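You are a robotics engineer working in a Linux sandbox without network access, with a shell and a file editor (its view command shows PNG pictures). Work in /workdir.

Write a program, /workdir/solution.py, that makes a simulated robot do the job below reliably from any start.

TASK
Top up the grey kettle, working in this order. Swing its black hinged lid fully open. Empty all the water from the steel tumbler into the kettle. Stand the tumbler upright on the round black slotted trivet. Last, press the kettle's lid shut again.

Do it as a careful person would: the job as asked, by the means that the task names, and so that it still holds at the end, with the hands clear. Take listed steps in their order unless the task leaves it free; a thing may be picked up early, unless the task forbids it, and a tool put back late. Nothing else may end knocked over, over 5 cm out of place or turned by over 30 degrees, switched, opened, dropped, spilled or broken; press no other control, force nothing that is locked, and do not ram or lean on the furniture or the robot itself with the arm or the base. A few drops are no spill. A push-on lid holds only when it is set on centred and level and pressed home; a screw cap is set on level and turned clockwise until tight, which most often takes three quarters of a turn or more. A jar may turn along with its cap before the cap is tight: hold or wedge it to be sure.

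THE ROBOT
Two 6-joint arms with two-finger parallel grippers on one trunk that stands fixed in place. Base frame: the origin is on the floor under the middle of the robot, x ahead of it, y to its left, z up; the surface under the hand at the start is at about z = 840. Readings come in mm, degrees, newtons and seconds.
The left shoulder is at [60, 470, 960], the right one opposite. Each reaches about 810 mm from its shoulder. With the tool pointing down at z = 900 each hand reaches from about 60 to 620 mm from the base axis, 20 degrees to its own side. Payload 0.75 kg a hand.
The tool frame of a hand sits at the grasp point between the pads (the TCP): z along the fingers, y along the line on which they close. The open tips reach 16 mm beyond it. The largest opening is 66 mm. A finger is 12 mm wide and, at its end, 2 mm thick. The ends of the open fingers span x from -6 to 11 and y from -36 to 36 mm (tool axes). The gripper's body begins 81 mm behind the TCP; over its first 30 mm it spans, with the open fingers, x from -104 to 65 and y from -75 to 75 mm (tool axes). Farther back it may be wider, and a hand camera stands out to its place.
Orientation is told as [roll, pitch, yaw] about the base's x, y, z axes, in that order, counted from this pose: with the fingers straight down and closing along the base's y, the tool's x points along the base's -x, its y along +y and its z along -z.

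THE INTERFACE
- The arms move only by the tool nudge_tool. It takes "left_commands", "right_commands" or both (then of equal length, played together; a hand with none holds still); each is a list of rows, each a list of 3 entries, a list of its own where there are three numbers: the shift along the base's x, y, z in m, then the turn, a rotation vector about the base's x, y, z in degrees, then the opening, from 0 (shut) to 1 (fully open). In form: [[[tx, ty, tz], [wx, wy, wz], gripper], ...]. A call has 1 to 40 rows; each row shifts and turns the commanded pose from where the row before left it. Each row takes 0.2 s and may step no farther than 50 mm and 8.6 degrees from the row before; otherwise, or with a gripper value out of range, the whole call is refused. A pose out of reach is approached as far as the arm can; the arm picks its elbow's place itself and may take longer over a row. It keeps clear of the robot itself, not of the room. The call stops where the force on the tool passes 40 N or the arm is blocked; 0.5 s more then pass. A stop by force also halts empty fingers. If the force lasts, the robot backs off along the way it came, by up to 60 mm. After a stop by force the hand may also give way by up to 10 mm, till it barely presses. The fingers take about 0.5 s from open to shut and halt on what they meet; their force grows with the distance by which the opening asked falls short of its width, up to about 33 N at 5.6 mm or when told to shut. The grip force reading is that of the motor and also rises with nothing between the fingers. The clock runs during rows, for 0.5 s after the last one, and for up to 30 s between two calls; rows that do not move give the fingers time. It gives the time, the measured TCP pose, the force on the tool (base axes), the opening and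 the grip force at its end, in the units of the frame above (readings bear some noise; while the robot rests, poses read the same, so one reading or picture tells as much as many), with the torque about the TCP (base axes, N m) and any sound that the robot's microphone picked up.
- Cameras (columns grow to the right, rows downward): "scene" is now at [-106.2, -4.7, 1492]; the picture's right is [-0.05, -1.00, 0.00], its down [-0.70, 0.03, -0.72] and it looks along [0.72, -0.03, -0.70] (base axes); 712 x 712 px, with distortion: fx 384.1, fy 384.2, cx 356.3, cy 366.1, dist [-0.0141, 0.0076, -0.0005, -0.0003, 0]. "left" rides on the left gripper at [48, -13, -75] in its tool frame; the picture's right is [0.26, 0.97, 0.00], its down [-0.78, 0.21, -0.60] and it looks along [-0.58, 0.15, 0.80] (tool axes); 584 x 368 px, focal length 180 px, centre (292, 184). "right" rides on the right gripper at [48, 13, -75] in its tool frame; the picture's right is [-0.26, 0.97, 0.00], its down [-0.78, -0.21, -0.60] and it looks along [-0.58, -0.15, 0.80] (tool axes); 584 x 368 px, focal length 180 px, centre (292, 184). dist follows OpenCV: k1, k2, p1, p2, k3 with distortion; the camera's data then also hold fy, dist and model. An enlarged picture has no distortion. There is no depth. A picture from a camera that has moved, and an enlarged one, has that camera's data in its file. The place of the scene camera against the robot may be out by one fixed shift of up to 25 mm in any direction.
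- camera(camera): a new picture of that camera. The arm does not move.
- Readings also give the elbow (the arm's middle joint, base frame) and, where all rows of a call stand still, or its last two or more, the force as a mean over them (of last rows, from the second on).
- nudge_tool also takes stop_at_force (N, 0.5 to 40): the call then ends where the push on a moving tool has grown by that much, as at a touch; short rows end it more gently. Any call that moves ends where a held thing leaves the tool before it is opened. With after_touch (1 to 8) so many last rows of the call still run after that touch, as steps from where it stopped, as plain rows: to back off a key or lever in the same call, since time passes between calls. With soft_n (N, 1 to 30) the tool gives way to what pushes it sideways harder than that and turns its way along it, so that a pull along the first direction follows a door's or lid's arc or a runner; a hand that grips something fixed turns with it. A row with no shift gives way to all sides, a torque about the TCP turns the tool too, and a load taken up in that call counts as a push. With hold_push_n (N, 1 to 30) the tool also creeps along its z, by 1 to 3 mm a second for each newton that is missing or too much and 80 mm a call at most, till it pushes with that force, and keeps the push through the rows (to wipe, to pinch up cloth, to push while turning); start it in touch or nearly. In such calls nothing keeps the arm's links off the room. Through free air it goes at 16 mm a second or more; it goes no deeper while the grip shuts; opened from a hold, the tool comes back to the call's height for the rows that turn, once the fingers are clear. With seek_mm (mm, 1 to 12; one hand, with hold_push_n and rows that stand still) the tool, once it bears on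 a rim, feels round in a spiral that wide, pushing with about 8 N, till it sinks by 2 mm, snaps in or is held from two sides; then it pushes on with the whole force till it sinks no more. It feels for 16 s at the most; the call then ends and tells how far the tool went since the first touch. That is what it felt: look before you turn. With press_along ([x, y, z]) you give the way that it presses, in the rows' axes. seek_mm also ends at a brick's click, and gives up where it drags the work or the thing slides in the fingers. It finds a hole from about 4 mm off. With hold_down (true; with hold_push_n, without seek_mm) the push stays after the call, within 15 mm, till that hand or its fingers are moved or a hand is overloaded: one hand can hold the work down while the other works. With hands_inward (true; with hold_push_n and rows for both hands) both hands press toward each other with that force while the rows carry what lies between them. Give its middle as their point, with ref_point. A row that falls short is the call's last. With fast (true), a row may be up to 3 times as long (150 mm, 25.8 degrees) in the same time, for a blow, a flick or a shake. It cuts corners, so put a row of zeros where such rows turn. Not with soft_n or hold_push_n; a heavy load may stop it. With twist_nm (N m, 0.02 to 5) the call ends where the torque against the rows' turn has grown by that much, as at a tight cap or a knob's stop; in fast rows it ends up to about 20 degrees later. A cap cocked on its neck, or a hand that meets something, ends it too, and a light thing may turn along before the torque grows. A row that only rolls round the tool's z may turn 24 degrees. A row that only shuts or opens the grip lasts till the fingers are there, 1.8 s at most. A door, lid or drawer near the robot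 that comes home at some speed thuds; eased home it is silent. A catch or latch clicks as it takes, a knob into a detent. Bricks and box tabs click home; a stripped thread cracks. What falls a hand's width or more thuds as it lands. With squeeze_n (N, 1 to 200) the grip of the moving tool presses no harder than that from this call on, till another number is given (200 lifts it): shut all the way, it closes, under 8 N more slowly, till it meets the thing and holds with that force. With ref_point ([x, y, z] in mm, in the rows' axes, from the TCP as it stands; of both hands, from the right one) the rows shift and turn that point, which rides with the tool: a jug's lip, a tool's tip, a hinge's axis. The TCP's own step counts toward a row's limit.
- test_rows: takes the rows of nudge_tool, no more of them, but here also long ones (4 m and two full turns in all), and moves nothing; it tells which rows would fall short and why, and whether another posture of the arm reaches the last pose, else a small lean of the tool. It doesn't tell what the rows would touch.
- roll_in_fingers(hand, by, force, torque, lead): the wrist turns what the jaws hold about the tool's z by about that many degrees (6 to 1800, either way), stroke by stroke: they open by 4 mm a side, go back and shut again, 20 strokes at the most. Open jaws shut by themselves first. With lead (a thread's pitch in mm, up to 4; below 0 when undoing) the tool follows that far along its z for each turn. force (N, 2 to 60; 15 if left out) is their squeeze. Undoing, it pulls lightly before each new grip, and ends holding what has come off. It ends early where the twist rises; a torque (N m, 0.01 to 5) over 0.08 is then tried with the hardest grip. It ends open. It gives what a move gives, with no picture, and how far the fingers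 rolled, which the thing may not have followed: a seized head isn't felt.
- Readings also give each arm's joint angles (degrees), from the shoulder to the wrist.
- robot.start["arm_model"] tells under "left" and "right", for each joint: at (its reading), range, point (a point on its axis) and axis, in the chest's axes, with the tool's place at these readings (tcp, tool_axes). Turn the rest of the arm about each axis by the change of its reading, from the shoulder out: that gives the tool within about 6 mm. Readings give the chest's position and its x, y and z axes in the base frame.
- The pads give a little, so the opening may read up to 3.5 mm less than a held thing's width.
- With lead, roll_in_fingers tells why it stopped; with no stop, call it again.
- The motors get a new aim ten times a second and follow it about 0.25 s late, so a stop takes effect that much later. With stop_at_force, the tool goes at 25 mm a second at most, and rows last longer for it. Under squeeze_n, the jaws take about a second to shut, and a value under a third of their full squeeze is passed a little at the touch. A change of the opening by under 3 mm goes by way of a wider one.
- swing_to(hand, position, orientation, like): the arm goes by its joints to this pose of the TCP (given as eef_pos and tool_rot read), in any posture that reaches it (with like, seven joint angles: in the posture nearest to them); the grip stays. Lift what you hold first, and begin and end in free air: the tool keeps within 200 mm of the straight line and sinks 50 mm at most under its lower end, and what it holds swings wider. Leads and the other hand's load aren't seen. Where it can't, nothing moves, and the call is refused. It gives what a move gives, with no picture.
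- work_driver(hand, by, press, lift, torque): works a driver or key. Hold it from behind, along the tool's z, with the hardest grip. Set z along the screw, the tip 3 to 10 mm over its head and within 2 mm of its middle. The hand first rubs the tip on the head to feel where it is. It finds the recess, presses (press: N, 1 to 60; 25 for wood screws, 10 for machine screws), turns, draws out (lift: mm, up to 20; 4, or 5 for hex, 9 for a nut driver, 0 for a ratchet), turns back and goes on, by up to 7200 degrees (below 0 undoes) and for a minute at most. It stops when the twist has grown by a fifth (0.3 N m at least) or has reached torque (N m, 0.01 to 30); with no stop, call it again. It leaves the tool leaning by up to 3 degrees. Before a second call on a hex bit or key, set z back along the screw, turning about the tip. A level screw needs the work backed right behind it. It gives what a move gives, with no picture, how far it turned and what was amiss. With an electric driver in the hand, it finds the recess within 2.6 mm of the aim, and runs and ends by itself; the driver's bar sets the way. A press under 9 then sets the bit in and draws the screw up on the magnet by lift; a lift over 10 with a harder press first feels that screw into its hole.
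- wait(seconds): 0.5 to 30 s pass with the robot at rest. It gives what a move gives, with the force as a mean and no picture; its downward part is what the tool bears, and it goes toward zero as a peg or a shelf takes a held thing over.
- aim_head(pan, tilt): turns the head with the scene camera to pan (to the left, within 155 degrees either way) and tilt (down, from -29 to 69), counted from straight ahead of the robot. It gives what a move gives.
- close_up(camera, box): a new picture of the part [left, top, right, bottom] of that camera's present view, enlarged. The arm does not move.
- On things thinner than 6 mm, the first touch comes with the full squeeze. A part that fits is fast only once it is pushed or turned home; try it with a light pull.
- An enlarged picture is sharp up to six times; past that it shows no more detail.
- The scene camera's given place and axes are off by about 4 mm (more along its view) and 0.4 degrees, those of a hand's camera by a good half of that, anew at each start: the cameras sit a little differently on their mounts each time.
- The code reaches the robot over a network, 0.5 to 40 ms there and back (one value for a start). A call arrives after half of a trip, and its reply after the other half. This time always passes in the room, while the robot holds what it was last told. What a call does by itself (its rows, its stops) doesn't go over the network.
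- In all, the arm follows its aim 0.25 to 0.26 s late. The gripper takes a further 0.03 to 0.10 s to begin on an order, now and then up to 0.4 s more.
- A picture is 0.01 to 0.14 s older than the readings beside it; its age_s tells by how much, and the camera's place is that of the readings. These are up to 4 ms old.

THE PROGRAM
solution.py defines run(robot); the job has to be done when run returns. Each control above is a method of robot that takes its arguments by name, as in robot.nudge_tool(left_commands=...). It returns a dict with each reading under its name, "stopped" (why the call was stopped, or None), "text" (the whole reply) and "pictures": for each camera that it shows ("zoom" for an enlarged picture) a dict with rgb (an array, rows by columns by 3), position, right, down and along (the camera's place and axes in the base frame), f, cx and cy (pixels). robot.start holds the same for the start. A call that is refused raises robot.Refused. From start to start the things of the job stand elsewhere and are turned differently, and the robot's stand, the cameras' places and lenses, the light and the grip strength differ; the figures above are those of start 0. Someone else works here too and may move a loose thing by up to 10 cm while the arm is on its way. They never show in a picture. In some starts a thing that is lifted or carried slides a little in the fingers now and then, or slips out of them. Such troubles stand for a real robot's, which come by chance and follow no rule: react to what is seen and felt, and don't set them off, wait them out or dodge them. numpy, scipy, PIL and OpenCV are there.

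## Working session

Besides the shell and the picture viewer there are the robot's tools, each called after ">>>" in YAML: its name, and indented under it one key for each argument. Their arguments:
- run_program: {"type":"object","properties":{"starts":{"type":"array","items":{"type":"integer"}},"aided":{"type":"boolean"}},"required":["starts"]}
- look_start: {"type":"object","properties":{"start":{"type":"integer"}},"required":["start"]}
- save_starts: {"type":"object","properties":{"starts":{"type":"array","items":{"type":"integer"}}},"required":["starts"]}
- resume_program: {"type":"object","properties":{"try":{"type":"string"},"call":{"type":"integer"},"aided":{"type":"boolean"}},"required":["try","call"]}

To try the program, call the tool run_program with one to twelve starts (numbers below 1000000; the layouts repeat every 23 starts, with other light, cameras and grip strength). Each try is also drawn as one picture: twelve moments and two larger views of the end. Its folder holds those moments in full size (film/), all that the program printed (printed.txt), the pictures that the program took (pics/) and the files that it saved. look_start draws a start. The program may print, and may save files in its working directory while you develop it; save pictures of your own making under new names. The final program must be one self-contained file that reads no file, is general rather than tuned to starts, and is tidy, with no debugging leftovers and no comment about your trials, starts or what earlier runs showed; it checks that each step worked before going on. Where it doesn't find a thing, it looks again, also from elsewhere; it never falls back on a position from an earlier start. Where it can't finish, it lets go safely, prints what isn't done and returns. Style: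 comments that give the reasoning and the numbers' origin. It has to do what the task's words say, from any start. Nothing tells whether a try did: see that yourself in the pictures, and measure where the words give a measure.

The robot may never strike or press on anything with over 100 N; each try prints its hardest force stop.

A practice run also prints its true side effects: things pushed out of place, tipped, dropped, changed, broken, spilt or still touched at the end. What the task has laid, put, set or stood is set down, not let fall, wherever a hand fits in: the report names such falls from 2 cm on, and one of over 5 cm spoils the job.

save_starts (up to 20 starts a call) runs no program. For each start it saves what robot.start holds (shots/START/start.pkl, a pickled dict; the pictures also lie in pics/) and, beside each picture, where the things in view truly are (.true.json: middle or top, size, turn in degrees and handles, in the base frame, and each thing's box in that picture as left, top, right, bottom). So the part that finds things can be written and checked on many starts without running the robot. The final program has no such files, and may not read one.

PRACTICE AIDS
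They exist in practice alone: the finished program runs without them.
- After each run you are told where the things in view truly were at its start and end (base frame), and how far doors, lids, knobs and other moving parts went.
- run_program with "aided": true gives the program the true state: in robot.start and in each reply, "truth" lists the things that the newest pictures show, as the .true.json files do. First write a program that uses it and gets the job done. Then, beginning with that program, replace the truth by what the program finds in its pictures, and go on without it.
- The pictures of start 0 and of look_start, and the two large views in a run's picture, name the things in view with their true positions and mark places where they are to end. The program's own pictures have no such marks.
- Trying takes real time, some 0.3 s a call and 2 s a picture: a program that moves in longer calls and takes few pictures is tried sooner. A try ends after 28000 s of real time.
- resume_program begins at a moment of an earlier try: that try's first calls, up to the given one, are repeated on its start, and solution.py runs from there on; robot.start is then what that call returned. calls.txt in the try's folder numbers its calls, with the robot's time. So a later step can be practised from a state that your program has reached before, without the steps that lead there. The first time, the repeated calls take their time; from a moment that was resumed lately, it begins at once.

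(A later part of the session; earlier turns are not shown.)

```bash
cd /workdir; cat src/80_job.py; cat dev/trace.py; cat dev/mk.sh
```

```text
# ------------------------------------------------------------------ the job

def cheapest(plans, what):
    plans = [plan for plan in plans if plan]
    if not plans:
        raise Trouble("neither arm can " + what)
    return min(plans, key=lambda plan: plan.cost)


class Job:
    # The left arm's postures for the calibration. They turn every joint far both ways, and
    # show the hand camera much of the counter from above the things on it.
    POSTURES = np.array([[-27.0, -8, 82, 0, 106, 0], [-57, -4, 79, 0, 71, 60],
                         [-57, -4, 79, 0, 71, -60], [-35, -44, 141, 0, 49, 0],
                         [-26, -36, 124, -137, -48, -115], [7, -6, 106, -97, 66, -104],
                         [7, 29, 52, -70, 113, -12], [8, 9, 76, 7, 55, 148],
                         [-44, 18, 51, 72, 103, 140], [-62, 12, 59, 138, -58, 86],
                         [2, -5, 100, 105, -83, 128]])
    # Its posture for a look with the hand camera: the counter's middle shows beside the fingers.
    LOOKOUT = np.array([-57.0, -6, 80, 0, 73, 0])

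    def __init__(self, robot):
        self.robot = robot
        self.arms = [Arm(robot, side) for side in SIDES]
        self.calibration = Calibration(self.arms)
        self.eyes = Eyes(robot, self.arms, self.calibration)
        self.kettle = self.tumbler = self.trivet = None
        self.full = True

    @property
    def holder(self):
        return next((arm for arm in self.arms if arm.hold), None)

    # -- looking

    def things(self):
        """What stands on the counter, as last seen."""
        return [thing for thing in (self.kettle, self.trivet, None if self.holder else self.tumbler)
                if thing]

    def spot(self, names, owner=None):
        """Look for these things with one camera. Gives the names of those that it misses."""
        def tumbler(x, y):
            return Tumbler(x, y, self.trivet.level(x, y) if self.trivet else COUNTER)

        missing = []
        for name in names:
            # The kettle's rim looks like the trivet and its handle like the tumbler, and the
            # tumbler's sides run across the trivet's slats.
            make, others = dict(kettle=(Kettle, []), tumbler=(tumbler, [self.kettle]),
                                trivet=(Trivet, [self.kettle, not self.holder and self.tumbler]))[name]
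            hidden = self.eyes.held() + [other for other in others if other]
            thing = self.eyes.find(make, hidden, getattr(self, name), owner)
            if thing:
                setattr(self, name, thing)
            else:
                missing.append(name)
        return missing

    def look(self):
        """Find all the things anew, with the hands out of the way. What the scene camera
        misses is looked for from above, with the hand cameras."""
        self.park()
        missing = self.spot(["kettle", "trivet"] + ([] if self.holder else ["tumbler"]))
        for arm in self.arms:
            if missing and not arm.hold:
                self.travel(arm, arm.like_left(self.LOOKOUT))
                missing = self.spot(missing, arm)
                self.park()
        if missing:
            raise Setback("not found: " + ", ".join(missing))

    def confirm(self, name, arm=None):
        """See that a thing is still where it was planned for; someone may have moved it."""
        before = getattr(self, name)
        now = self.eyes.follow(before, arm)
        if now is None:
            self.spot([name])               # so that the arm gets round it on its way back
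            if name == "kettle":
                self.kettle.lid = before.lid
            raise Setback(f"the {name} is not where it was")
        setattr(self, name, now)

    # -- moving

    def travel(self, arm, goal):
        """Go to these joint readings, round the things, with no water in the hand."""
        body = arm.hold.body() if arm.hold else hand_points(OPENING)
        path = free_path(arm, goal, body, self.things())
        if path is None:
            raise Setback(f"the {arm.side} arm has no free way")
        arm.swing(path)

    def park(self):
        for arm in self.arms:
            if arm.hold:
                self.carry(arm.hold.pose(arm.shoulder + [[380, 0, 40]], np.eye(3)[None]))
            elif abs(arm.q - arm.home).max() > 3:
                self.travel(arm, arm.home)

    def calibrate(self):
        if not self.calibration.sightings:
            # The scene camera may be 25 mm off in height, and outlines then 4 % off in size.
            for rise in (0, -16, 16, 0):
                self.calibration.errors[2] = rise
                if not self.spot(["kettle"]):
                    self.eyes.gauge(self.kettle)
                    break
            self.look()
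            self.calibration.make_map(self.eyes.counter(), [thing.hull() for thing in self.things()])
        # Seven postures settle an arm's errors. If too few serve, they are tried turned aside.
        for turn, arm in itertools.product((0, -10, 10), self.arms):
            for posture in self.POSTURES if self.calibration.count(arm) < 7 else []:
                goal = arm.like_left(posture + [turn, 0, 0, 0, 0, 0])
                path = free_path(arm, goal, hand_points(OPENING), self.things())
                if path is not None:
                    arm.swing(path)
                    arm.take(self.robot.wait(seconds=1))    # the joints creep on for a moment
                    self.calibration.sight(arm)
            self.park()
        self.calibration.solve()
        if min(self.calibration.count(arm) for arm in self.arms) < 5:
            raise Trouble("the hand cameras do not find the counter's pattern")
        self.look()

    # -- the lid

    def swing_lid(self, closing):
        if self.holder:
            self.set_aside(self.holder)
        plans = [way.plan(arm, self.kettle, closing) for arm in self.arms
                 for way in (KnobPinch, FingerLift)]
        plan = cheapest(plans, "work the lid")
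        (self.swing_by_knob if isinstance(plan, KnobPinch) else self.swing_by_edge)(plan, closing)
        self.look()

    def swing_by_knob(self, pinch, closing):
        arm, lid = pinch.arm, self.kettle.lid
        arm.set_grip(pinch.WIDTH)
        self.travel(arm, arm.joints(*pinch.pose(self.kettle, lid, pinch.BACK)))
        self.confirm("kettle", arm)
        kettle = self.kettle
        try:
            for backs, pace in (([40, 20, 15], (15, 4)), ([7, 0], (6, 4))):
                arm.move(pinch.pose(kettle, np.full(len(backs), lid), np.array(backs)), pace)
                arm.settle(*pinch.pose(kettle, lid, backs[-1]))
            # A light pinch lets the knob turn a little in it, and tugs less at the kettle.
            arm.set_grip(0, squeeze_n=6)
            if not 17 < arm.opening < 29:
                raise Setback("the fingers missed the knob")
            # The arc starts from where the hand has truly got to.
            (tcp, tool), (meant_tcp, meant_tool) = arm.pose(), pinch.pose(kettle, lid)
            shift, turn = meant_tool.T @ (tcp - meant_tcp), meant_tool.T @ tool
            # The last degrees are taken without learning, since the lid may be at its stop.
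            stages = [np.linspace(lid, 4, 14), [0.0]] if closing else [np.linspace(lid, 78, 14), [81.0], [83.0]]
            for stage, lids in enumerate(stages):
                tcps, tools = pinch.pose(kettle, np.array(lids))
                try:
                    arm.move((tcps + apply(tools, shift), tools @ turn), (5, 3), stage > 0)
                except Setback:
                    if stage:               # at the stop the knob may well slip from the pinch
                        break
                    raise
                finally:
                    lid = pinch.lid_at(kettle, arm.pose()[0] - arm.pose()[1] @ turn.T @ shift)
        finally:
            arm.set_grip(pinch.WIDTH)
            kettle.lid = lid
            arm.move(pinch.pose(kettle, np.full(3, lid), np.array([20, 40, pinch.BACK])), (10, 4))

    def swing_by_edge(self, lift, closing):
        arm, tables = lift.arm, lift.SHUTS if closing else lift.OPENS
        near, swing, off = [np.array(table, float) for table in tables.values()]
        arm.set_grip(near[0, 4])
        self.travel(arm, arm.joints(*lift.pose(self.kettle, near[0])))
        self.confirm("kettle", arm)
        kettle = self.kettle
        for rows, pace in ((near[:2], (15, 4)), (near[1:], (5, 3))):
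            arm.move(lift.pose(kettle, finer(rows, 3)), pace)
            arm.settle(*lift.pose(kettle, rows[-1]))
        if not closing:
            swing = np.vstack([swing, swing[-1] + [4, 0, 0, 0, 0], swing[-1] + [7, 0, 0, 0, 0]])
        for rows in zip(swing, swing[1:]):
            arm.grip = rows[1][4] / OPENING
            arm.move(lift.pose(kettle, finer(rows, 2)[1:]), (4, 3), touching=True)
        kettle.lid = off[-1, 0]
        arm.move(lift.pose(kettle, finer(off, 3)[1:]), (6, 3), touching=True)

    def open_lid(self):
        # The lid's angle is seen to a degree, but only to three where the lid faces the camera.
        for short in (1.5, 3, 4):
            if self.kettle.lid > self.kettle.OPEN - short:
                return
            self.swing_lid(closing=False)
        raise Setback("the lid is not fully open")

    def shut_lid(self):
        if self.kettle.lid > 10:
            self.swing_lid(closing=True)
        if self.kettle.lid > 10:
            raise Setback("the lid is still open")
        press = cheapest([Press.plan(arm, self.kettle) for arm in self.arms], "press the lid")
        arm = press.arm
        arm.set_grip(0)
        self.travel(arm, arm.joints(*press.pose(self.kettle, press.WAIT)))
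        self.confirm("kettle")
        try:
            pressed = self.lower(arm, lambda up: press.pose(self.kettle, up))
        finally:
            arm.move(press.pose(self.kettle, np.array([press.WAIT])), (10, 4), touching=True)
        self.look()
        if not pressed or self.kettle.lid > 3:
            raise Setback("the lid is not pressed home")

    def lower(self, arm, pose):
        """Go down through pose(up) till something bears the hand. Gives whether it does.

        The force reading is mostly friction, so a touch shows better in the hand's staying
        behind its aim. The arm is soft: 6 mm behind is a push of about 5 N.
        """
        arm.move(pose(np.array([14.0])), (10, 4))
        arm.settle(*pose(14.0))
        for up in np.arange(6.0, -20, -4):
            arm.move(pose(np.array([up])), (5, 4), touching=True)
            if arm.pose()[0][2] - pose(up)[0][2] > 6:
                return True
        return False

    # -- the tumbler

    def stands(self, arm, place, hold):
        under = self.trivet.level(*place[:2]) > COUNTER
        return Stand.plans(arm, place, hold, [self.kettle] + ([] if under else [self.trivet]))[:4]

    def on_trivet(self):
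        return self.trivet.place + Trivet.HEIGHT * UP

    def check_hold(self, arm):
        """See that the tumbler is in the hand, and how it sits there."""
        if not arm.grips_tumbler():
            self.let_go(arm)
            raise Setback("the tumbler is not in the hand")
        arm.hold = self.eyes.in_hand(arm)

    def pick_up(self, stand):
        arm, hold = stand.arm, Hold()
        arm.set_grip(OPENING)
        self.travel(arm, arm.joints(*stand.pose(hold, *stand.SIDEWAYS[0])))
        self.confirm("tumbler")
        stand.place = self.tumbler.place
        arm.move(stand.pose(hold, np.array([78, 70]), np.array([45, 4])), (15, 4))
        arm.settle(*stand.pose(hold, 70, 0))
        self.confirm("tumbler", arm)
        stand.place = self.tumbler.place
        try:
            # The open fingers pass the tumbler by 4 mm on each side, so the aim is made good
            # just before their tips reach it.
            arm.move(stand.pose(hold, np.array([60, 50, 42]), 0), (8, 4))
            arm.settle(*stand.pose(hold, 42, 0))
            arm.move(stand.pose(hold, np.array([30, 15, 0]), 0), (5, 4))
            arm.set_grip(0, squeeze_n=30)
            if not arm.grips_tumbler():
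                raise Setback("the fingers missed the tumbler")
        except Setback:
            self.let_go(arm)
            raise
        arm.hold, arm.load = hold, 0.2 if self.full else 0.08
        arm.move(stand.pose(hold, 0, np.array([15, 35, stand.LIFT])), (6, 4))
        self.check_hold(arm)

    def let_go(self, arm):
        """Open the hand, and if it is as low as the tumbler, draw it back level and then up."""
        arm.relax()
        arm.set_grip(OPENING)
        arm.hold, arm.load = None, 0.0
        tcp, tool = arm.pose()
        if tcp[2] < COUNTER + Trivet.HEIGHT + Tumbler.HEIGHT + 20:
            back, up = finer(Stand.SIDEWAYS[::-1], 2)[1:].T
            way = apply(rot_z(atan2(tool[1, 2], tool[0, 2])), vec(-back, 0, up + back / 20))
            arm.move((tcp + way, [tool] * len(way)), (8, 4))

    def carry(self, onward):
        """Bring the tumbler to the first of these poses of the hand."""
        arm = self.holder
        path, _ = level_path(arm, arm.q, arm.hold, onward, self.things())
        if path is not None:
            arm.follow(path, (20, 4))
        elif self.full:
            raise Setback("there is no level way for the tumbler")
        else:
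            self.travel(arm, arm.joints(onward[0][0], onward[1][0]))
        self.check_hold(arm)

    def put_down(self, stand):
        arm = stand.arm
        self.carry(stand.away(arm.hold))
        if stand.place[2] > COUNTER:
            self.confirm("trivet")
            stand.place = self.on_trivet()
        hold = arm.hold.for_standing()
        if not self.lower(arm, lambda up: stand.pose(hold, 0, up)):
            arm.move(stand.pose(hold, 0, np.array([stand.LIFT])), (10, 4))
            raise Setback("nothing bears the tumbler")
        self.tumbler = Tumbler(*stand.place)
        self.let_go(arm)
        self.look()

    def route(self, uses, onward):
        """The cheapest of the uses that the tumbler can be brought to, with the way to pick it
        up for that (None if it is in the hand). onward(use, hold) gives a use's poses."""
        hold = self.holder.hold if self.holder else Hold()
        pairs = [(use.cost, None, use) for use in uses if use.arm.hold]
        for arm in [] if self.holder else self.arms:
            pairs += [(stand.cost + use.cost, stand, use)
                      for stand in self.stands(arm, self.tumbler.place, hold)
                      for use in uses if use.arm is arm]
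        winner, lowest = None, np.inf
        for cost, stand, use in sorted(pairs, key=lambda pair: pair[0]):
            if cost + 1 >= lowest:
                break
            q = stand.lifted(hold) if stand else use.arm.q
            if self.full:
                cost += level_path(use.arm, q, hold, onward(use, hold), [self.kettle, self.trivet])[1]
            if cost < lowest:
                winner, lowest = (stand, use), cost
        return winner

    def set_aside(self, giver, taker=None):
        """Stand the tumbler on bare counter, where the taker or else the giver can take it."""
        uses = []
        for place in self.eyes.bare_places([self.kettle, self.trivet]):
            takes = self.stands(taker or giver, place, Hold())
            for stand in self.stands(giver, place, giver.hold or Hold())[:2] if takes else []:
                stand.cost += takes[0].cost
                uses.append(stand)
        route = self.route(sorted(uses, key=lambda use: use.cost)[:8], Stand.away)
        if not route:
            raise Trouble("there is no place to stand the tumbler meanwhile")
        if route[0]:
            self.pick_up(route[0])
        self.put_down(route[1])

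    def fetch(self, plans, onward):
        """Get the tumbler into a hand that can do one of plans(arm, hold). Gives that plan."""
        for _ in range(2):
            uses = [use for arm in self.arms for use in plans(arm, arm.hold or Hold())]
            route = self.route(uses, onward)
            if route and route[0]:
                self.pick_up(route[0])
                route = self.route(plans(self.holder, self.holder.hold), onward)
            if route:
                return route[1]
            taker = cheapest(uses, "bring the tumbler there").arm
            self.set_aside(self.holder or self.arms[taker is self.arms[0]], taker)
        raise Setback("the tumbler could not be fetched")

    def empty_tumbler(self):
        def plans(arm, hold):
            pours = Pour.plans(arm, self.kettle, hold)
            # An arm that cannot reach the trivet afterwards has to pass the tumbler on.
            puts = [stand.cost for stand in self.stands(arm, self.on_trivet(), hold)]
            for pour in pours:
                pour.cost += min(puts + [4])
            return pours

        def onward(pour, hold):
            return pour.poses(self.kettle, hold, pour.TILTS)

        def tilt():
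            return acos(arm.hold.tumbler(*arm.pose()).axes[2, 2])

        def tip(start, end, pace):
            arm.move(pour.poses(kettle, arm.hold, np.linspace(start, end, 12)), pace)

        if self.kettle.lid < 70:
            self.open_lid()
        pour = self.fetch(plans, onward)
        arm = self.holder
        self.carry(onward(pour, arm.hold))
        self.confirm("kettle")
        kettle = self.kettle
        try:
            tip(0, pour.FLOWING, (12, 4))
            self.check_hold(arm)
            self.confirm("kettle")
            arm.settle(*pour.poses(kettle, arm.hold, pour.FLOWING), within=2)
            # Tipped by 8 degrees a second, it gives a thin stream that does not splash.
            tip(pour.FLOWING, 75, (6, 1.6))
            arm.load = 0.12
            tip(75, pour.TILTS[-1], (8, 2))
            arm.load = 0.08
            arm.take(self.robot.wait(seconds=2))
            self.check_hold(arm)
            # Its wall flares outward, so no water can stay once its axis is past level.
            if tilt() < 98:
                raise Setback("the tumbler has not tipped far enough")
            self.full = False
        finally:
            if arm.hold:
                tip(tilt(), 0, (14, 4))

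    def stand_tumbler(self):
        def stands():
            return not self.holder and norm(self.tumbler.place - self.on_trivet()) < 35

        if not stands():
            self.put_down(self.fetch(lambda arm, hold: self.stands(arm, self.on_trivet(), hold), Stand.away))
        if not stands():
            raise Setback("the tumbler does not stand on the trivet")

    # -- the whole

    def do(self, step):
        """Do a step, and after a setback look again and try anew."""
        for attempt in range(6):
            try:
                if attempt and self.holder:
                    self.holder.set_grip(0)
                    self.check_hold(self.holder)
                if attempt:
                    self.look()
                return step()
            except Setback as setback:
                print("Setback:", setback)
        raise Trouble("too many setbacks")

    def withdraw(self):
        """Stand the tumbler down if it is in a hand, and take the hands away."""
        try:
            if self.holder:
                self.set_aside(self.holder)
            self.park()
        except (Trouble, self.robot.Refused) as trouble:
            print("The hands are not clear:", trouble)


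def run(robot):
    job = Job(robot)
    steps = [(job.calibrate, "finding the things"), (job.open_lid, "opening the lid"),
             (job.empty_tumbler, "emptying the tumbler into the kettle"),
             (job.stand_tumbler, "standing the tumbler on the trivet"),
             (job.shut_lid, "pressing the lid shut")]
    for index, (step, _) in enumerate(steps):
        try:
            job.do(step)
        except (Trouble, robot.Refused) as trouble:
            print(f"Stopped: {trouble}. Not done:", ", ".join(name for _, name in steps[index:]))
            job.withdraw()
            return
    print("Done.")

# ---- development only
import pickle, sys, time, traceback
_log=open('log.txt','w') if __name__=='<run_path>' else sys.stdout
np.set_printoptions(precision=1,suppress=True,linewidth=200)
def log(*a): print(*a,file=_log,flush=True)
def truth(t):
    T={}
    for o in t: T.setdefault(o['name'],{}).update(o)
    return T
def true_kettle(T):
    l=T['kettle lid']; y=T['kettle']['yaw']; h=vec(cos(y),sin(y),0); o=np.array(l['pivot'])-61.5*h
    return Kettle(o[0],o[1],y+180,l['now'])
class Spy:
    def __init__(s,robot): s.robot=robot; s.start=robot.start; s.Refused=robot.Refused; s.T=truth(robot.start.get('truth') or []); s.n=0; s.last=robot.start; s.pics=0
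    def __getattr__(s,name):
        def call(**k):
            try: r=getattr(s.robot,name)(**k)
            except s.Refused as e:
                s.n+=1; log('   ! refused',s.n,name,str(e)[:150]); raise
            s.n+=1; T=truth(r.get('truth') or [])
            if 'left_eef_pos' in r: s.last=r
            if r.get('stopped') or r.get('heard'): log('   !',s.n,name,r.get('stopped'),r.get('heard'),r.get('left_force'),r.get('right_force'))
            for n in ('kettle','steel tumbler','trivet'):
                if n in T and 'centre' in T[n] and 'centre' in s.T.get(n,{}):
                    d=np.subtract(T[n]['centre'],s.T[n]['centre']); near=min(norm(np.subtract(s.last[a+'_eef_pos'],T[n]['centre'])) for a in SIDES)
                    if norm(d)>3 and not(n=='steel tumbler' and near<45): log('   ! moved',s.n,name,n,d,'yaw',s.T[n]['yaw'],T[n]['yaw'],'nearest tcp',round(near),'t',r.get('time'))
            for n in T: s.T.setdefault(n,{}).update(T[n])
            return r
        return call
def tell(thing,T):
    if thing is None: return 'None'
    if isinstance(thing,Kettle):
        o=f'kettle {thing.place} h{thing.heading:.1f} lid{thing.lid:.1f}'
        if T: k=true_kettle(T); o+=f' (err {thing.place-k.place} h{wrap(thing.heading-k.heading):.1f} lid{k.lid:.1f})'
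    elif isinstance(thing,Trivet):
        o=f'trivet {thing.place}'
        if T: o+=f" (err {thing.place[:2]-T['trivet']['top'][:2]})"
    else:
        o=f'cup {thing.place}'
        if T: o+=f" (err {thing.place+[0,0,48.5]-T['steel tumbler']['centre']} tilt {T['steel tumbler']['tilt']})"
    return o
def short(x):
    if hasattr(x,'cost'): return type(x).__name__+str({k:(v.side if k=='arm' else np.round(v,1).tolist()) for k,v in vars(x).items()})
    return x if isinstance(x,(str,bool)) else x.side if isinstance(x,Arm) else ''
def traced(name):
    f=getattr(Job,name)
    def g(self,*a,**k):
        t=time.process_time()
        if name not in('look','confirm','check_hold'): log('>',name,*[short(x) for x in a],'call',self.robot.n,'t',self.robot.last['time'])
        try: r=f(self,*a,**k)
        except Exception as e:
            log('<!',name,'raised',repr(e),'call',self.robot.n); raise
        T=self.robot.T
        if name=='look': log('  look',self.robot.n,*[tell(x,T) for x in self.things()],'cpu',round(time.process_time()-t,1))
        elif name=='confirm': log('  confirm',self.robot.n,short(a[1]) if a[1:] else '',tell(getattr(self,a[0]),T))
        elif name=='check_hold':
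            arm=a[0]; c=arm.hold.tumbler(*arm.pose()); o=''
            if T: u=T['steel tumbler']; o=f"err {c.axes.T@(c.place+c.axes@[0,0,48.5]-u['centre'])} true tilt {u['tilt']}"
            log('  hold',self.robot.n,arm.hold.numbers,'open',arm.opening,'tilt',round(acos(c.axes[2,2]),1),o)
        elif name in('lower','fetch'): log('< ',name,short(r))
        return r
    setattr(Job,name,g)
for n in 'calibrate look confirm check_hold swing_by_knob swing_by_edge shut_lid lower pick_up put_down set_aside fetch empty_tumbler withdraw'.split(): traced(n)
_follow=Arm.follow
def follow(self,path,*a,**k):
    r=_follow(self,path,*a,**k); d=self.q-path[-1]; e=self.pose()[0]-self.links(np.asarray(path[-1]))[2]
    if abs(d).max()>4 or norm(e)>10: log('   ! off the path',self.side,'q',self.q,'meant',path[-1],'tcp error',e,'call',self.robot.n)
    return r
Arm.follow=follow
_solve=Calibration.solve
def solve(self):
    n=len(self.sightings); _solve(self); log('   sightings',n,[self.count(a) for a in self.arms],'worst misfit',max(round(float(np.median(abs(m))),2) for m in self.misfits(self.errors)))
    log('   errors',np.round(self.errors,2).tolist())
Calibration.solve=solve
_grain=Edges.grain
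def grain(self,p):
    g=_grain(self,p); log('      grain',p.mean((0,1)),round(float(g),2)); return g
Edges.grain=grain
_quality=Edges.quality
def quality(self,thing):
    q=_quality(self,thing); log('      q',type(thing).__name__,thing.place,None if q is None else round(float(q),2),'hand' if self.view.position[0]>0 else ''); return q
Edges.quality=quality
_run=run
def run(robot):
    spy=Spy(robot)
    try: _run(spy)
    except Exception: log(traceback.format_exc()); raise
    log('END calls',spy.n,'t',spy.last['time'])
_settle=Arm.settle; _send=Arm.send
MOVES=[]
def settle(self,tcp,tool,*a,**k):
    n=self.robot.n; self.trace=[self.pose()[0]-tcp]; self.goal=tcp
    _settle(self,tcp,tool,*a,**k)
    log('    settle',self.side,'calls',self.robot.n-n,'e',int(self.q[2]),'left',self.trace[-1],round(norm(rotvec(tool@self.pose()[1].T)),1),'z',np.array(self.trace)[:,2],'BAD' if norm(self.trace[-1])>2.5 else ''); self.goal=None
Arm.settle=settle
def send(self,steps,*a,**k):
    q0,c0,w0=self.q,self.command,self.way
    try: _send(self,steps,*a,**k)
    finally:
        MOVES.append(dict(side=self.side,n=self.robot.n,q0=q0,c0=c0,w0=w0,aim=np.array(steps[-1]),steps=len(steps),c=self.command,w=self.way,q=self.q,bias=self.bias,load=self.load,settle=getattr(self,'goal',None) is not None,reading=self.reading,t=self.reply['time']))
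        pickle.dump(MOVES,open('moves.pkl','wb'))
    if getattr(self,'goal',None) is not None: self.trace.append(self.pose()[0]-self.goal)
Arm.send=send
_gauge=Eyes.gauge
def gauge(self,k): _gauge(self,k); log('   gauge',self.calibration.errors[2])
Eyes.gauge=gauge
#!/bin/bash
cd /workdir; cat src/[0-8]*.py dev/trace.py $1 > solution.py; python3 -m py_compile solution.py
```

>>> run_program:
  starts: [58,59,60,61,62,63,64,65,66,67,68]
  aided: true

```text
start 58: the program ran to its end; ended at 290 s after 208 calls; force stops 0; side effects: none; picture: runs/027_start58/film.png
truly, at the start (base frame, mm): kettle lid middle [541.0, 105.0, 1039.0], turned to -0.0 degrees (shut 0.0, open 82.0); steel tumbler middle [323.0, 121.0, 888.0], turned -37.0 degrees; kettle middle [541.0, 133.0, 938.0], turned 91.0 degrees; trivet top [438.0, -115.0, 858.0], turned -104.0 degrees; water bowl middle [620.0, 500.0, 872.0], turned -90.0 degrees
truly, at the end (base frame, mm): kettle lid middle [542.0, 106.0, 1039.0], turned to -0.0 degrees (shut 0.0, open 82.0); steel tumbler middle [442.0, -116.0, 906.0], turned -73.0 degrees; kettle middle [542.0, 134.0, 938.0], turned 91.0 degrees; trivet top [438.0, -115.0, 858.0], turned -104.0 degrees; water bowl middle [620.0, 500.0, 872.0], turned -90.0 degrees
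truly, parts that move: kettle lid turns from 0 (shut) to 82 (open) degrees: -0 at the start, -0 to 82 on the way, -0 at the end; top drawer slides from 0 (shut) to 465 (open) mm: 0 at the start, 0 to 0 on the way, 0 at the end; kettle switch turns from 0 (shut) to 14 (open) degrees: -0 at the start, -0 to -0 on the way, -0 at the end; second drawer slides from 0 (shut) to 465 (open) mm: 0 at the start, 0 to 0 on the way, 0 at the end
Done.

start 59: the program ran to its end; ended at 296 s after 217 calls; force stops 0; side effects: none; picture: runs/027_start59/film.png
truly, at the start (base frame, mm): kettle lid middle [633.0, 183.0, 1039.0], turned to -0.0 degrees (shut 0.0, open 82.0); steel tumbler middle [436.0, 110.0, 888.0], turned 45.0 degrees; kettle middle [656.0, 199.0, 938.0], turned 37.0 degrees; trivet top [378.0, -134.0, 858.0], turned 113.0 degrees; water bowl middle [620.0, 500.0, 872.0], turned -90.0 degrees
truly, at the end (base frame, mm): kettle lid middle [634.0, 185.0, 1039.0], turned to -0.0 degrees (shut 0.0, open 82.0); steel tumbler middle [380.0, -135.0, 906.0], turned 15.0 degrees; kettle middle [657.0, 200.0, 938.0], turned 35.0 degrees; trivet top [378.0, -134.0, 858.0], turned 113.0 degrees; water bowl middle [620.0, 500.0, 872.0], turned -90.0 degrees
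truly, parts that move: kettle lid turns from 0 (shut) to 82 (open) degrees: -0 at the start, -0 to 82 on the way, -0 at the end; top drawer slides from 0 (shut) to 465 (open) mm: 0 at the start, 0 to 0 on the way, 0 at the end; kettle switch turns from 0 (shut) to 14 (open) degrees: -0 at the start, -0 to -0 on the way, 0 at the end; second drawer slides from 0 (shut) to 465 (open) mm: 0 at the start, 0 to 0 on the way, 0 at the end
Done.

start 60: the program ran to its end; ended at 302 s after 219 calls; force stops 0; side effects: none; picture: runs/027_start60/film.png
truly, at the start (base frame, mm): kettle lid middle [617.0, 210.0, 1039.0], turned to -0.0 degrees (shut 0.0, open 82.0); steel tumbler middle [347.0, 83.0, 888.0], turned 30.0 degrees; kettle middle [602.0, 233.0, 938.0], turned 123.0 degrees; trivet top [352.0, -138.0, 858.0], turned 99.0 degrees; water bowl middle [620.0, 500.0, 872.0], turned -90.0 degrees
truly, at the end (base frame, mm): kettle lid middle [617.0, 209.0, 1039.0], turned to -0.0 degrees (shut 0.0, open 82.0); steel tumbler middle [352.0, -140.0, 906.0], turned 11.0 degrees; kettle middle [602.0, 233.0, 938.0], turned 123.0 degrees; trivet top [352.0, -138.0, 858.0], turned 99.0 degrees; water bowl middle [620.0, 500.0, 872.0], turned -90.0 degrees
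truly, parts that move: kettle lid turns from 0 (shut) to 82 (open) degrees: -0 at the start, -0 to 82 on the way, -0 at the end; kettle switch turns from 0 (shut) to 14 (open) degrees: -0 at the start, -0 to -0 on the way, 0 at the end; top drawer slides from 0 (shut) to 465 (open) mm: 0 at the start, 0 to 0 on the way, 0 at the end; second drawer slides from 0 (shut) to 465 (open) mm: 0 at the start, 0 to 0 on the way, 0 at the end
Done.

start 61: the program ran to its end; ended at 304 s after 227 calls; force stops 0; side effects: none; picture: runs/027_start61/film.png
truly, at the start (base frame, mm): kettle lid middle [446.0, 59.0, 1039.0], turned to -0.0 degrees (shut 0.0, open 82.0); steel tumbler middle [362.0, -110.0, 888.0], turned -26.0 degrees; kettle middle [449.0, 87.0, 938.0], turned 85.0 degrees; trivet top [399.0, -296.0, 858.0], turned 83.0 degrees; trivet middle [399.0, -296.0, 849.0], turned 83.0 degrees; small steel bowl middle [580.0, 600.0, 858.0], turned -90.0 degrees; water bowl middle [620.0, 350.0, 872.0], turned -90.0 degrees
truly, at the end (base frame, mm): kettle lid middle [446.0, 60.0, 1039.0], turned to -0.0 degrees (shut 0.0, open 82.0); steel tumbler middle [399.0, -295.0, 906.0], turned 15.0 degrees; kettle middle [449.0, 87.0, 938.0], turned 85.0 degrees; trivet top [399.0, -296.0, 858.0], turned 83.0 degrees; trivet middle [399.0, -296.0, 849.0], turned 83.0 degrees; small steel bowl middle [580.0, 600.0, 858.0], turned -90.0 degrees; water bowl middle [620.0, 350.0, 872.0], turned -90.0 degrees
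truly, parts that move: kettle lid turns from 0 (shut) to 82 (open) degrees: -0 at the start, -0 to 81.8 on the way, -0 at the end; top drawer slides from 0 (shut) to 465 (open) mm: 0 at the start, 0 to 0 on the way, 0 at the end; kettle switch turns from 0 (shut) to 14 (open) degrees: -0 at the start, -0 to -0 on the way, 0 at the end; right burner knob turns from 0 (shut) to 170 (open) degrees: 0 at the start, 0 to 0 on the way, 0 at the end; gas cock turns from 0 (shut) to 90 (open) degrees: -0 at the start, -0 to -0 on the way, -0 at the end; second drawer slides from 0 (shut) to 465 (open) mm: 0 at the start, 0 to 0 on the way, 0 at the end
Setback: the kettle is not where it was
Done.

start 62: the program ran to its end; ended at 294 s after 221 calls; force stops 0; side effects: none; picture: runs/027_start62/film.png
truly, at the start (base frame, mm): kettle lid middle [395.0, 38.0, 1039.0], turned to -0.0 degrees (shut 0.0, open 82.0); steel tumbler middle [283.0, -161.0, 888.0], turned 150.0 degrees; kettle middle [390.0, 66.0, 938.0], turned 101.0 degrees; trivet top [340.0, -361.0, 858.0], turned -103.0 degrees; trivet middle [340.0, -361.0, 849.0], turned -103.0 degrees; small steel bowl middle [580.0, 550.0, 858.0], turned -90.0 degrees
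truly, at the end (base frame, mm): kettle lid middle [395.0, 39.0, 1039.0], turned to -0.0 degrees (shut 0.0, open 82.0); steel tumbler middle [342.0, -363.0, 906.0], turned -155.0 degrees; kettle middle [390.0, 67.0, 938.0], turned 101.0 degrees; trivet top [340.0, -361.0, 858.0], turned -103.0 degrees; trivet middle [340.0, -361.0, 849.0], turned -103.0 degrees; small steel bowl middle [580.0, 550.0, 858.0], turned -90.0 degrees
truly, parts that move: kettle lid turns from 0 (shut) to 82 (open) degrees: -0 at the start, -0 to 82 on the way, -0 at the end; kettle switch turns from 0 (shut) to 14 (open) degrees: -0 at the start, -0 to -0 on the way, 0 at the end; top drawer slides from 0 (shut) to 465 (open) mm: 0 at the start, 0 to 0 on the way, 0 at the end; gas cock turns from 0 (shut) to 90 (open) degrees: -0 at the start, -0 to -0 on the way, -0 at the end; right burner knob turns from 0 (shut) to 170 (open) degrees: 0 at the start, 0 to 0 on the way, 0 at the end
Done.

start 63: the program ran to its end; ended at 296 s after 214 calls; force stops 0; side effects: none; picture: runs/027_start63/film.png
truly, at the start (base frame, mm): kettle lid middle [357.0, 87.0, 1039.0], turned to -0.0 degrees (shut 0.0, open 82.0); steel tumbler middle [282.0, -185.0, 888.0], turned -103.0 degrees; kettle middle [380.0, 102.0, 938.0], turned 34.0 degrees; trivet top [460.0, -180.0, 858.0], turned -90.0 degrees; water bowl middle [620.0, 400.0, 872.0], turned -90.0 degrees; trivet middle [460.0, -180.0, 849.0], turned -90.0 degrees
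truly, at the end (base frame, mm): kettle lid middle [357.0, 87.0, 1039.0], turned to -0.0 degrees (shut 0.0, open 82.0); steel tumbler middle [460.0, -179.0, 906.0], turned -82.0 degrees; kettle middle [381.0, 102.0, 938.0], turned 33.0 degrees; trivet top [460.0, -180.0, 858.0], turned -90.0 degrees; water bowl middle [620.0, 400.0, 872.0], turned -90.0 degrees; small steel bowl middle [580.0, 650.0, 858.0], turned -90.0 degrees
truly, parts that move: kettle lid turns from 0 (shut) to 82 (open) degrees: -0 at the start, -0 to 82 on the way, -0 at the end; kettle switch turns from 0 (shut) to 14 (open) degrees: -0 at the start, -0 to -0 on the way, 0 at the end; top drawer slides from 0 (shut) to 465 (open) mm: 0 at the start, 0 to 0 on the way, 0 at the end; right burner knob turns from 0 (shut) to 170 (open) degrees: 0 at the start, 0 to 0 on the way, 0 at the end; gas cock turns from 0 (shut) to 90 (open) degrees: -0 at the start, -0 to -0 on the way, -0 at the end; left steelware cupboard door turns from 0 (shut) to 108 (open) degrees: 0 at the start, 0 to 0 on the way, 0 at the end
Done.

start 64: the program ran to its end; ended at 345 s after 250 calls; force stops 0; side effects: none; picture: runs/027_start64/film.png
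truly, at the start (base frame, mm): kettle lid middle [574.0, 35.0, 1039.0], turned to -0.0 degrees (shut 0.0, open 82.0); steel tumbler middle [287.0, -67.0, 888.0], turned -156.0 degrees; kettle middle [546.0, 38.0, 938.0], turned 174.0 degrees; trivet top [460.0, -180.0, 858.0], turned -90.0 degrees; water bowl middle [620.0, 400.0, 872.0], turned -90.0 degrees; trivet middle [460.0, -180.0, 849.0], turned -90.0 degrees; small steel bowl middle [580.0, 650.0, 858.0], turned -90.0 degrees
truly, at the end (base frame, mm): kettle lid middle [574.0, 35.0, 1039.0], turned to -0.0 degrees (shut 0.0, open 82.0); steel tumbler middle [460.0, -178.0, 906.0], turned -169.0 degrees; kettle middle [546.0, 38.0, 938.0], turned 174.0 degrees; trivet top [460.0, -180.0, 858.0], turned -90.0 degrees; water bowl middle [620.0, 400.0, 872.0], turned -90.0 degrees; small steel bowl middle [580.0, 650.0, 858.0], turned -90.0 degrees; trivet middle [460.0, -180.0, 849.0], turned -90.0 degrees
truly, parts that move: kettle lid turns from 0 (shut) to 82 (open) degrees: -0 at the start, -0 to 82 on the way, -0 at the end; kettle switch turns from 0 (shut) to 14 (open) degrees: -0 at the start, -0 to -0 on the way, 0 at the end; top drawer slides from 0 (shut) to 465 (open) mm: 0 at the start, 0 to 0 on the way, 0 at the end; gas cock turns from 0 (shut) to 90 (open) degrees: -0 at the start, -0 to -0 on the way, -0 at the end; right burner knob turns from 0 (shut) to 170 (open) degrees: 0 at the start, 0 to 0 on the way, 0 at the end; second drawer slides from 0 (shut) to 465 (open) mm: 0 at the start, 0 to 0 on the way, 0 at the end
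Done.

start 65: the program ran to its end; ended at 290 s after 209 calls; force stops 0; side effects: none; picture: runs/027_start65/film.png
truly, at the start (base frame, mm): kettle lid middle [436.0, 74.0, 1039.0], turned to -0.0 degrees (shut 0.0, open 82.0); steel tumbler middle [265.0, -168.0, 888.0], turned -104.0 degrees; kettle middle [449.0, 49.0, 938.0], turned -62.0 degrees; trivet top [365.0, -329.0, 858.0], turned 84.0 degrees; trivet middle [365.0, -329.0, 849.0], turned 84.0 degrees; small steel bowl middle [580.0, 550.0, 858.0], turned -90.0 degrees
truly, at the end (base frame, mm): kettle lid middle [436.0, 75.0, 1039.0], turned to -0.0 degrees (shut 0.0, open 82.0); steel tumbler middle [369.0, -328.0, 906.0], turned -149.0 degrees; kettle middle [449.0, 50.0, 938.0], turned -63.0 degrees; trivet top [365.0, -329.0, 858.0], turned 84.0 degrees; trivet middle [365.0, -329.0, 849.0], turned 84.0 degrees; small steel bowl middle [580.0, 550.0, 858.0], turned -90.0 degrees
truly, parts that move: kettle lid turns from 0 (shut) to 82 (open) degrees: -0 at the start, -0 to 82 on the way, -0 at the end; kettle switch turns from 0 (shut) to 14 (open) degrees: -0 at the start, -0 to -0 on the way, 0 at the end; top drawer slides from 0 (shut) to 465 (open) mm: 0 at the start, 0 to 0 on the way, 0 at the end; gas cock turns from 0 (shut) to 90 (open) degrees: -0 at the start, -0 to -0 on the way, -0 at the end; right burner knob turns from 0 (shut) to 170 (open) degrees: 0 at the start, 0 to 0 on the way, 0 at the end
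Done.

start 66: the program ran to its end; ended at 297 s after 214 calls; force stops 0; side effects: none; picture: runs/027_start66/film.png
truly, at the start (base frame, mm): kettle lid middle [446.0, 91.0, 1039.0], turned to -0.0 degrees (shut 0.0, open 82.0); steel tumbler middle [287.0, -81.0, 888.0], turned -180.0 degrees; kettle middle [470.0, 106.0, 938.0], turned 32.0 degrees; trivet top [420.0, -232.0, 858.0], turned 2.0 degrees; trivet middle [420.0, -232.0, 849.0], turned 2.0 degrees; water bowl middle [620.0, 400.0, 872.0], turned -90.0 degrees
truly, at the end (base frame, mm): kettle lid middle [446.0, 91.0, 1039.0], turned to -0.0 degrees (shut 0.0, open 82.0); steel tumbler middle [419.0, -231.0, 906.0], turned 119.0 degrees; kettle middle [470.0, 105.0, 938.0], turned 32.0 degrees; trivet top [420.0, -232.0, 858.0], turned 2.0 degrees; trivet middle [420.0, -232.0, 849.0], turned 2.0 degrees; water bowl middle [620.0, 400.0, 872.0], turned -90.0 degrees; small steel bowl middle [580.0, 650.0, 858.0], turned -90.0 degrees
truly, parts that move: kettle lid turns from 0 (shut) to 82 (open) degrees: -0 at the start, -0 to 82 on the way, -0 at the end; top drawer slides from 0 (shut) to 465 (open) mm: 0 at the start, 0 to 0 on the way, 0 at the end; kettle switch turns from 0 (shut) to 14 (open) degrees: -0 at the start, -0 to -0 on the way, 0 at the end; right burner knob turns from 0 (shut) to 170 (open) degrees: 0 at the start, 0 to 0 on the way, 0 at the end; gas cock turns from 0 (shut) to 90 (open) degrees: -0 at the start, -0 to -0 on the way, -0 at the end
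Done.

start 67: the program ran to its end; ended at 300 s after 219 calls; force stops 0; side effects: none; picture: runs/027_start67/film.png
truly, at the start (base frame, mm): kettle lid middle [508.0, 48.0, 1039.0], turned to -0.0 degrees (shut 0.0, open 82.0); steel tumbler middle [304.0, -95.0, 888.0], turned -32.0 degrees; kettle middle [534.0, 37.0, 938.0], turned -23.0 degrees; trivet top [460.0, -280.0, 858.0], turned -90.0 degrees; trivet middle [460.0, -280.0, 849.0], turned -90.0 degrees; small steel bowl middle [580.0, 550.0, 858.0], turned -90.0 degrees
truly, at the end (base frame, mm): kettle lid middle [508.0, 48.0, 1039.0], turned to -0.0 degrees (shut 0.0, open 82.0); steel tumbler middle [462.0, -278.0, 906.0], turned -52.0 degrees; kettle middle [534.0, 37.0, 938.0], turned -23.0 degrees; trivet top [460.0, -280.0, 858.0], turned -90.0 degrees; trivet middle [460.0, -280.0, 849.0], turned -90.0 degrees; small steel bowl middle [580.0, 550.0, 858.0], turned -90.0 degrees
truly, parts that move: kettle lid turns from 0 (shut) to 82 (open) degrees: -0 at the start, -0 to 82 on the way, -0 at the end; kettle switch turns from 0 (shut) to 14 (open) degrees: -0 at the start, -0 to -0 on the way, 0 at the end; top drawer slides from 0 (shut) to 465 (open) mm: 0 at the start, 0 to 0 on the way, 0 at the end; right burner knob turns from 0 (shut) to 170 (open) degrees: 0 at the start, 0 to 0 on the way, 0 at the end; gas cock turns from 0 (shut) to 90 (open) degrees: -0 at the start, -0 to -0 on the way, -0 at the end; second drawer slides from 0 (shut) to 465 (open) mm: 0 at the start, 0 to 0 on the way, 0 at the end
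Done.

start 68: the program ran to its end; ended at 289 s after 212 calls; force stops 0; side effects: none; picture: runs/027_start68/film.png
truly, at the start (base frame, mm): kettle lid middle [533.0, 91.0, 1039.0], turned to -0.0 degrees (shut 0.0, open 82.0); steel tumbler middle [334.0, 7.0, 888.0], turned -91.0 degrees; kettle middle [559.0, 100.0, 938.0], turned 20.0 degrees; trivet top [496.0, -202.0, 858.0], turned 34.0 degrees
truly, at the end (base frame, mm): kettle lid middle [532.0, 89.0, 1039.0], turned to -0.0 degrees (shut 0.0, open 82.0); steel tumbler middle [497.0, -203.0, 906.0], turned -124.0 degrees; kettle middle [559.0, 99.0, 938.0], turned 21.0 degrees; trivet top [496.0, -202.0, 858.0], turned 34.0 degrees
truly, parts that move: kettle lid turns from 0 (shut) to 82 (open) degrees: -0 at the start, -0 to 82 on the way, -0 at the end; kettle switch turns from 0 (shut) to 14 (open) degrees: -0 at the start, -0 to -0 on the way, 0 at the end; top drawer slides from 0 (shut) to 465 (open) mm: 0 at the start, 0 to 0 on the way, 0 at the end; second drawer slides from 0 (shut) to 465 (open) mm: 0 at the start, 0 to 0 on the way, 0 at the end
Done.
```

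```bash
cd /workdir; grep -v "^      \|settle" runs/027_start61/log.txt | cut -c1-260 | head -70; grep -n -B6 "not where" runs/027_start61/log.txt | cut -c1-220
```

```text
> calibrate call 0 t 0.0
   gauge -8.0
  look 9 kettle [450.4  49.9 840. ] h264.9 lid-0.8 (err [ 3.8 -5.8  0. ] h-0.1 lid-0.0) trivet [ 401.9 -301.2  840. ] (err [ 2.9 -5.2]) cup [ 365.3 -115.7  840. ] (err [ 3.3 -5.7  0.5] tilt 0) cpu 1.1
   sightings 22 [11, 11] worst misfit 0.16
   errors [-5.53, 6.11, -5.55, -0.04, 0.16, 0.04, -0.31, -0.42, -0.0, 1.19, 1.54, -0.98, 0.04, 0.51, 0.57, -1.25, -0.3, -3.27, -0.57, 3.68, -0.2, 0.15, -0.04, 0.69, 0.22, -0.07, -2.09, 1.27, -0.13, -0.27, -0.12, 0.32, 0.27, 0.63, 1.24, 0.1, -0.55, -0.18, -0.05
  look 109 kettle [444.   56.2 840. ] h264.9 lid-0.5 (err [-2.6  0.5  0. ] h-0.1 lid-0.0) trivet [ 395.9 -295.9  840. ] (err [-3.1  0.1]) cup [ 359.3 -110.   840. ] (err [-2.7  0.   0.5] tilt 0) cpu 0.5
> swing_by_knob KnobPinch{'arm': 'left', 'turn': 210.0, 'lean': 30.0, 'swivel': 0.0, 'cost': 0.5} False call 109 t 123.0
<! confirm raised Setback('the kettle is not where it was') call 114
<! swing_by_knob raised Setback('the kettle is not where it was') call 114
  look 119 kettle [444.   56.2 840. ] h265.0 lid-0.5 (err [-2.6  0.5  0. ] h0.0 lid-0.0) trivet [ 395.9 -295.9  840. ] (err [-3.1  0.1]) cup [ 359.3 -110.   840. ] (err [-2.7  0.   0.5] tilt 0) cpu 0.6
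> swing_by_knob KnobPinch{'arm': 'left', 'turn': 250.0, 'lean': 50.0, 'swivel': 0.0, 'cost': 0.3} False call 119 t 134.6
  confirm 124 left kettle [442.5  55.9 840.8] h265.0 lid-0.5 (err [-4.1  0.2  0.8] h0.0 lid-0.0)
  look 140 kettle [443.1  56.2 840. ] h264.7 lid82.0 (err [-3.5  0.5  0. ] h-0.3 lid81.8) trivet [ 395.9 -295.9  840. ] (err [-3.1  0.1]) cup [ 359.3 -110.   840. ] (err [-2.7  0.   0.5] tilt 0) cpu 0.6
> empty_tumbler call 140 t 166.8
> fetch   call 140 t 166.8
> pick_up Stand{'arm': 'right', 'place': [359.3, -110.0, 840.0], 'heading': 26.2, 'cost': 0.6} call 140 t 166.8
  confirm 145  cup [ 359.3 -109.7  840. ] (err [-2.7  0.3  0.5] tilt 0)
  confirm 149 right cup [ 360.  -110.1  839.6] (err [-2.  -0.1  0.1] tilt 0)
  hold 155 [ 6.  37.  28.3 -0.4] open 54.7 tilt 0.3 err [-1.7  1.5 -0.7] true tilt 0
<  fetch Pour{'arm': 'right', 'heading': 43.9, 'way': 118.9, 'drift': 25.0, 'aim': [6.0, 0.0, 0.0], 'heights': [114.0, 109.4, 97.9, 80.3, 68.5, 57.2, 45.7, 44.0, 58.4, 72.8, 87.2, 88.2], 'cost': 1.9}
  hold 157 [ 6.5 35.8 28.3 -0.4] open 54.7 tilt 0.6 err [-1.7  3.1  0.4] true tilt 1
  confirm 158  kettle [443.1  56.2 840. ] h264.7 lid82.0 (err [-3.5  0.5  0. ] h-0.3 lid81.8)
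  hold 160 [ 6.5 35.8 28.3 -0.4] open 54.7 tilt 44.9 err [-1.   3.3  1.9] true tilt 45
  confirm 161  kettle [443.1  56.2 840. ] h264.7 lid82.0 (err [-3.5  0.5  0. ] h-0.3 lid81.8)
  hold 165 [ 6.  37.  27.6 -0.4] open 54.5 tilt 108.3 err [-1.1 -0.1  2.1] true tilt 108
> fetch   call 166 t 219.9
<  fetch Stand{'arm': 'right', 'place': [395.9, -295.9, 858.0], 'heading': 63.3, 'cost': 0.7}
> put_down Stand{'arm': 'right', 'place': [395.9, -295.9, 858.0], 'heading': 63.3, 'cost': 0.7} call 166 t 219.9
   ! refused 168 swing_to it found no way there; nothing moved
  hold 171 [ 9.2 33.4 29.7  1.1] open 53.5 tilt 1.8 err [-0.7  2.1 -0.1] true tilt 2
  confirm 172  trivet [ 395.9 -295.9  840. ] (err [-3.1  0.1])
> lower right  call 172 t 225.5
<  lower True
  look 188 kettle [443.   56.2 840. ] h264.6 lid82.0 (err [-3.6  0.5  0. ] h-0.4 lid81.8) trivet [ 395.9 -295.9  840. ] (err [-3.1  0.1]) cup [ 397.1 -294.4  858. ] (err [-1.9  0.6  0.5] tilt 0) cpu 0.6
> shut_lid call 188 t 248.9
> swing_by_knob KnobPinch{'arm': 'left', 'turn': 30.0, 'lean': -40.0, 'swivel': 0.0, 'cost': 0.5} True call 188 t 248.9
   ! refused 192 swing_to it found no way there; nothing moved
  confirm 195 left kettle [443.2  55.  840. ] h264.6 lid82.0 (err [-3.4 -0.7  0. ] h-0.4 lid81.8)
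   ! 202 nudge_tool None click [-12.0, 12.4, -6.2] [1.9, 0.6, -0.7]
  look 210 kettle [444.   56.4 840. ] h264.9 lid-0.2 (err [-2.6  0.7  0. ] h-0.1 lid-0.0) trivet [ 395.9 -295.9  840. ] (err [-3.1  0.1]) cup [ 397.1 -294.7  858. ] (err [-1.9  0.3  0.5] tilt 0) cpu 0.6
  confirm 214  kettle [444.   56.4 840. ] h264.9 lid-0.2 (err [-2.6  0.7  0. ] h-0.1 lid-0.0)
> lower left  call 214 t 289.9
<  lower True
  look 227 kettle [444.   56.1 840. ] h265.0 lid-0.5 (err [-2.6  0.4  0. ] h0.0 lid-0.0) trivet [ 395.9 -295.9  840. ] (err [-3.1  0.1]) cup [ 397.1 -294.7  858. ] (err [-1.9  0.3  0.5] tilt 0) cpu 0.6
END calls 227 t 303.9
15-      q Tumbler [ 359.3 -110.   840. ] 0.54 
16-  look 109 kettle [444.   56.2 840. ] h264.9 lid-0.5 (err [-2.6  0.5  0. ] h-0.1 lid-0.0) trivet [ 395.9 -295.9  840. ] (err [-3.1  0.1]) cup [ 359.3 -110.   840. ] (err [-2.7  0.   0.5] tilt 0) cpu 0.5
17-> swing_by_knob KnobPinch{'arm': 'left', 'turn': 210.0, 'lean': 30.0, 'swivel': 0.0, 'cost': 0.5} False call 109 t 123.0
18-      q Kettle [444.   56.2 840. ] 0.64 
19-      q Kettle [443.6  57.3 840.7] 0.18 hand
20-      q Kettle [444.   56.2 840. ] 0.64 
21:<! confirm raised Setback('the kettle is not where it was') call 114
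22:<! swing_by_knob raised Setback('the kettle is not where it was') call 114
```

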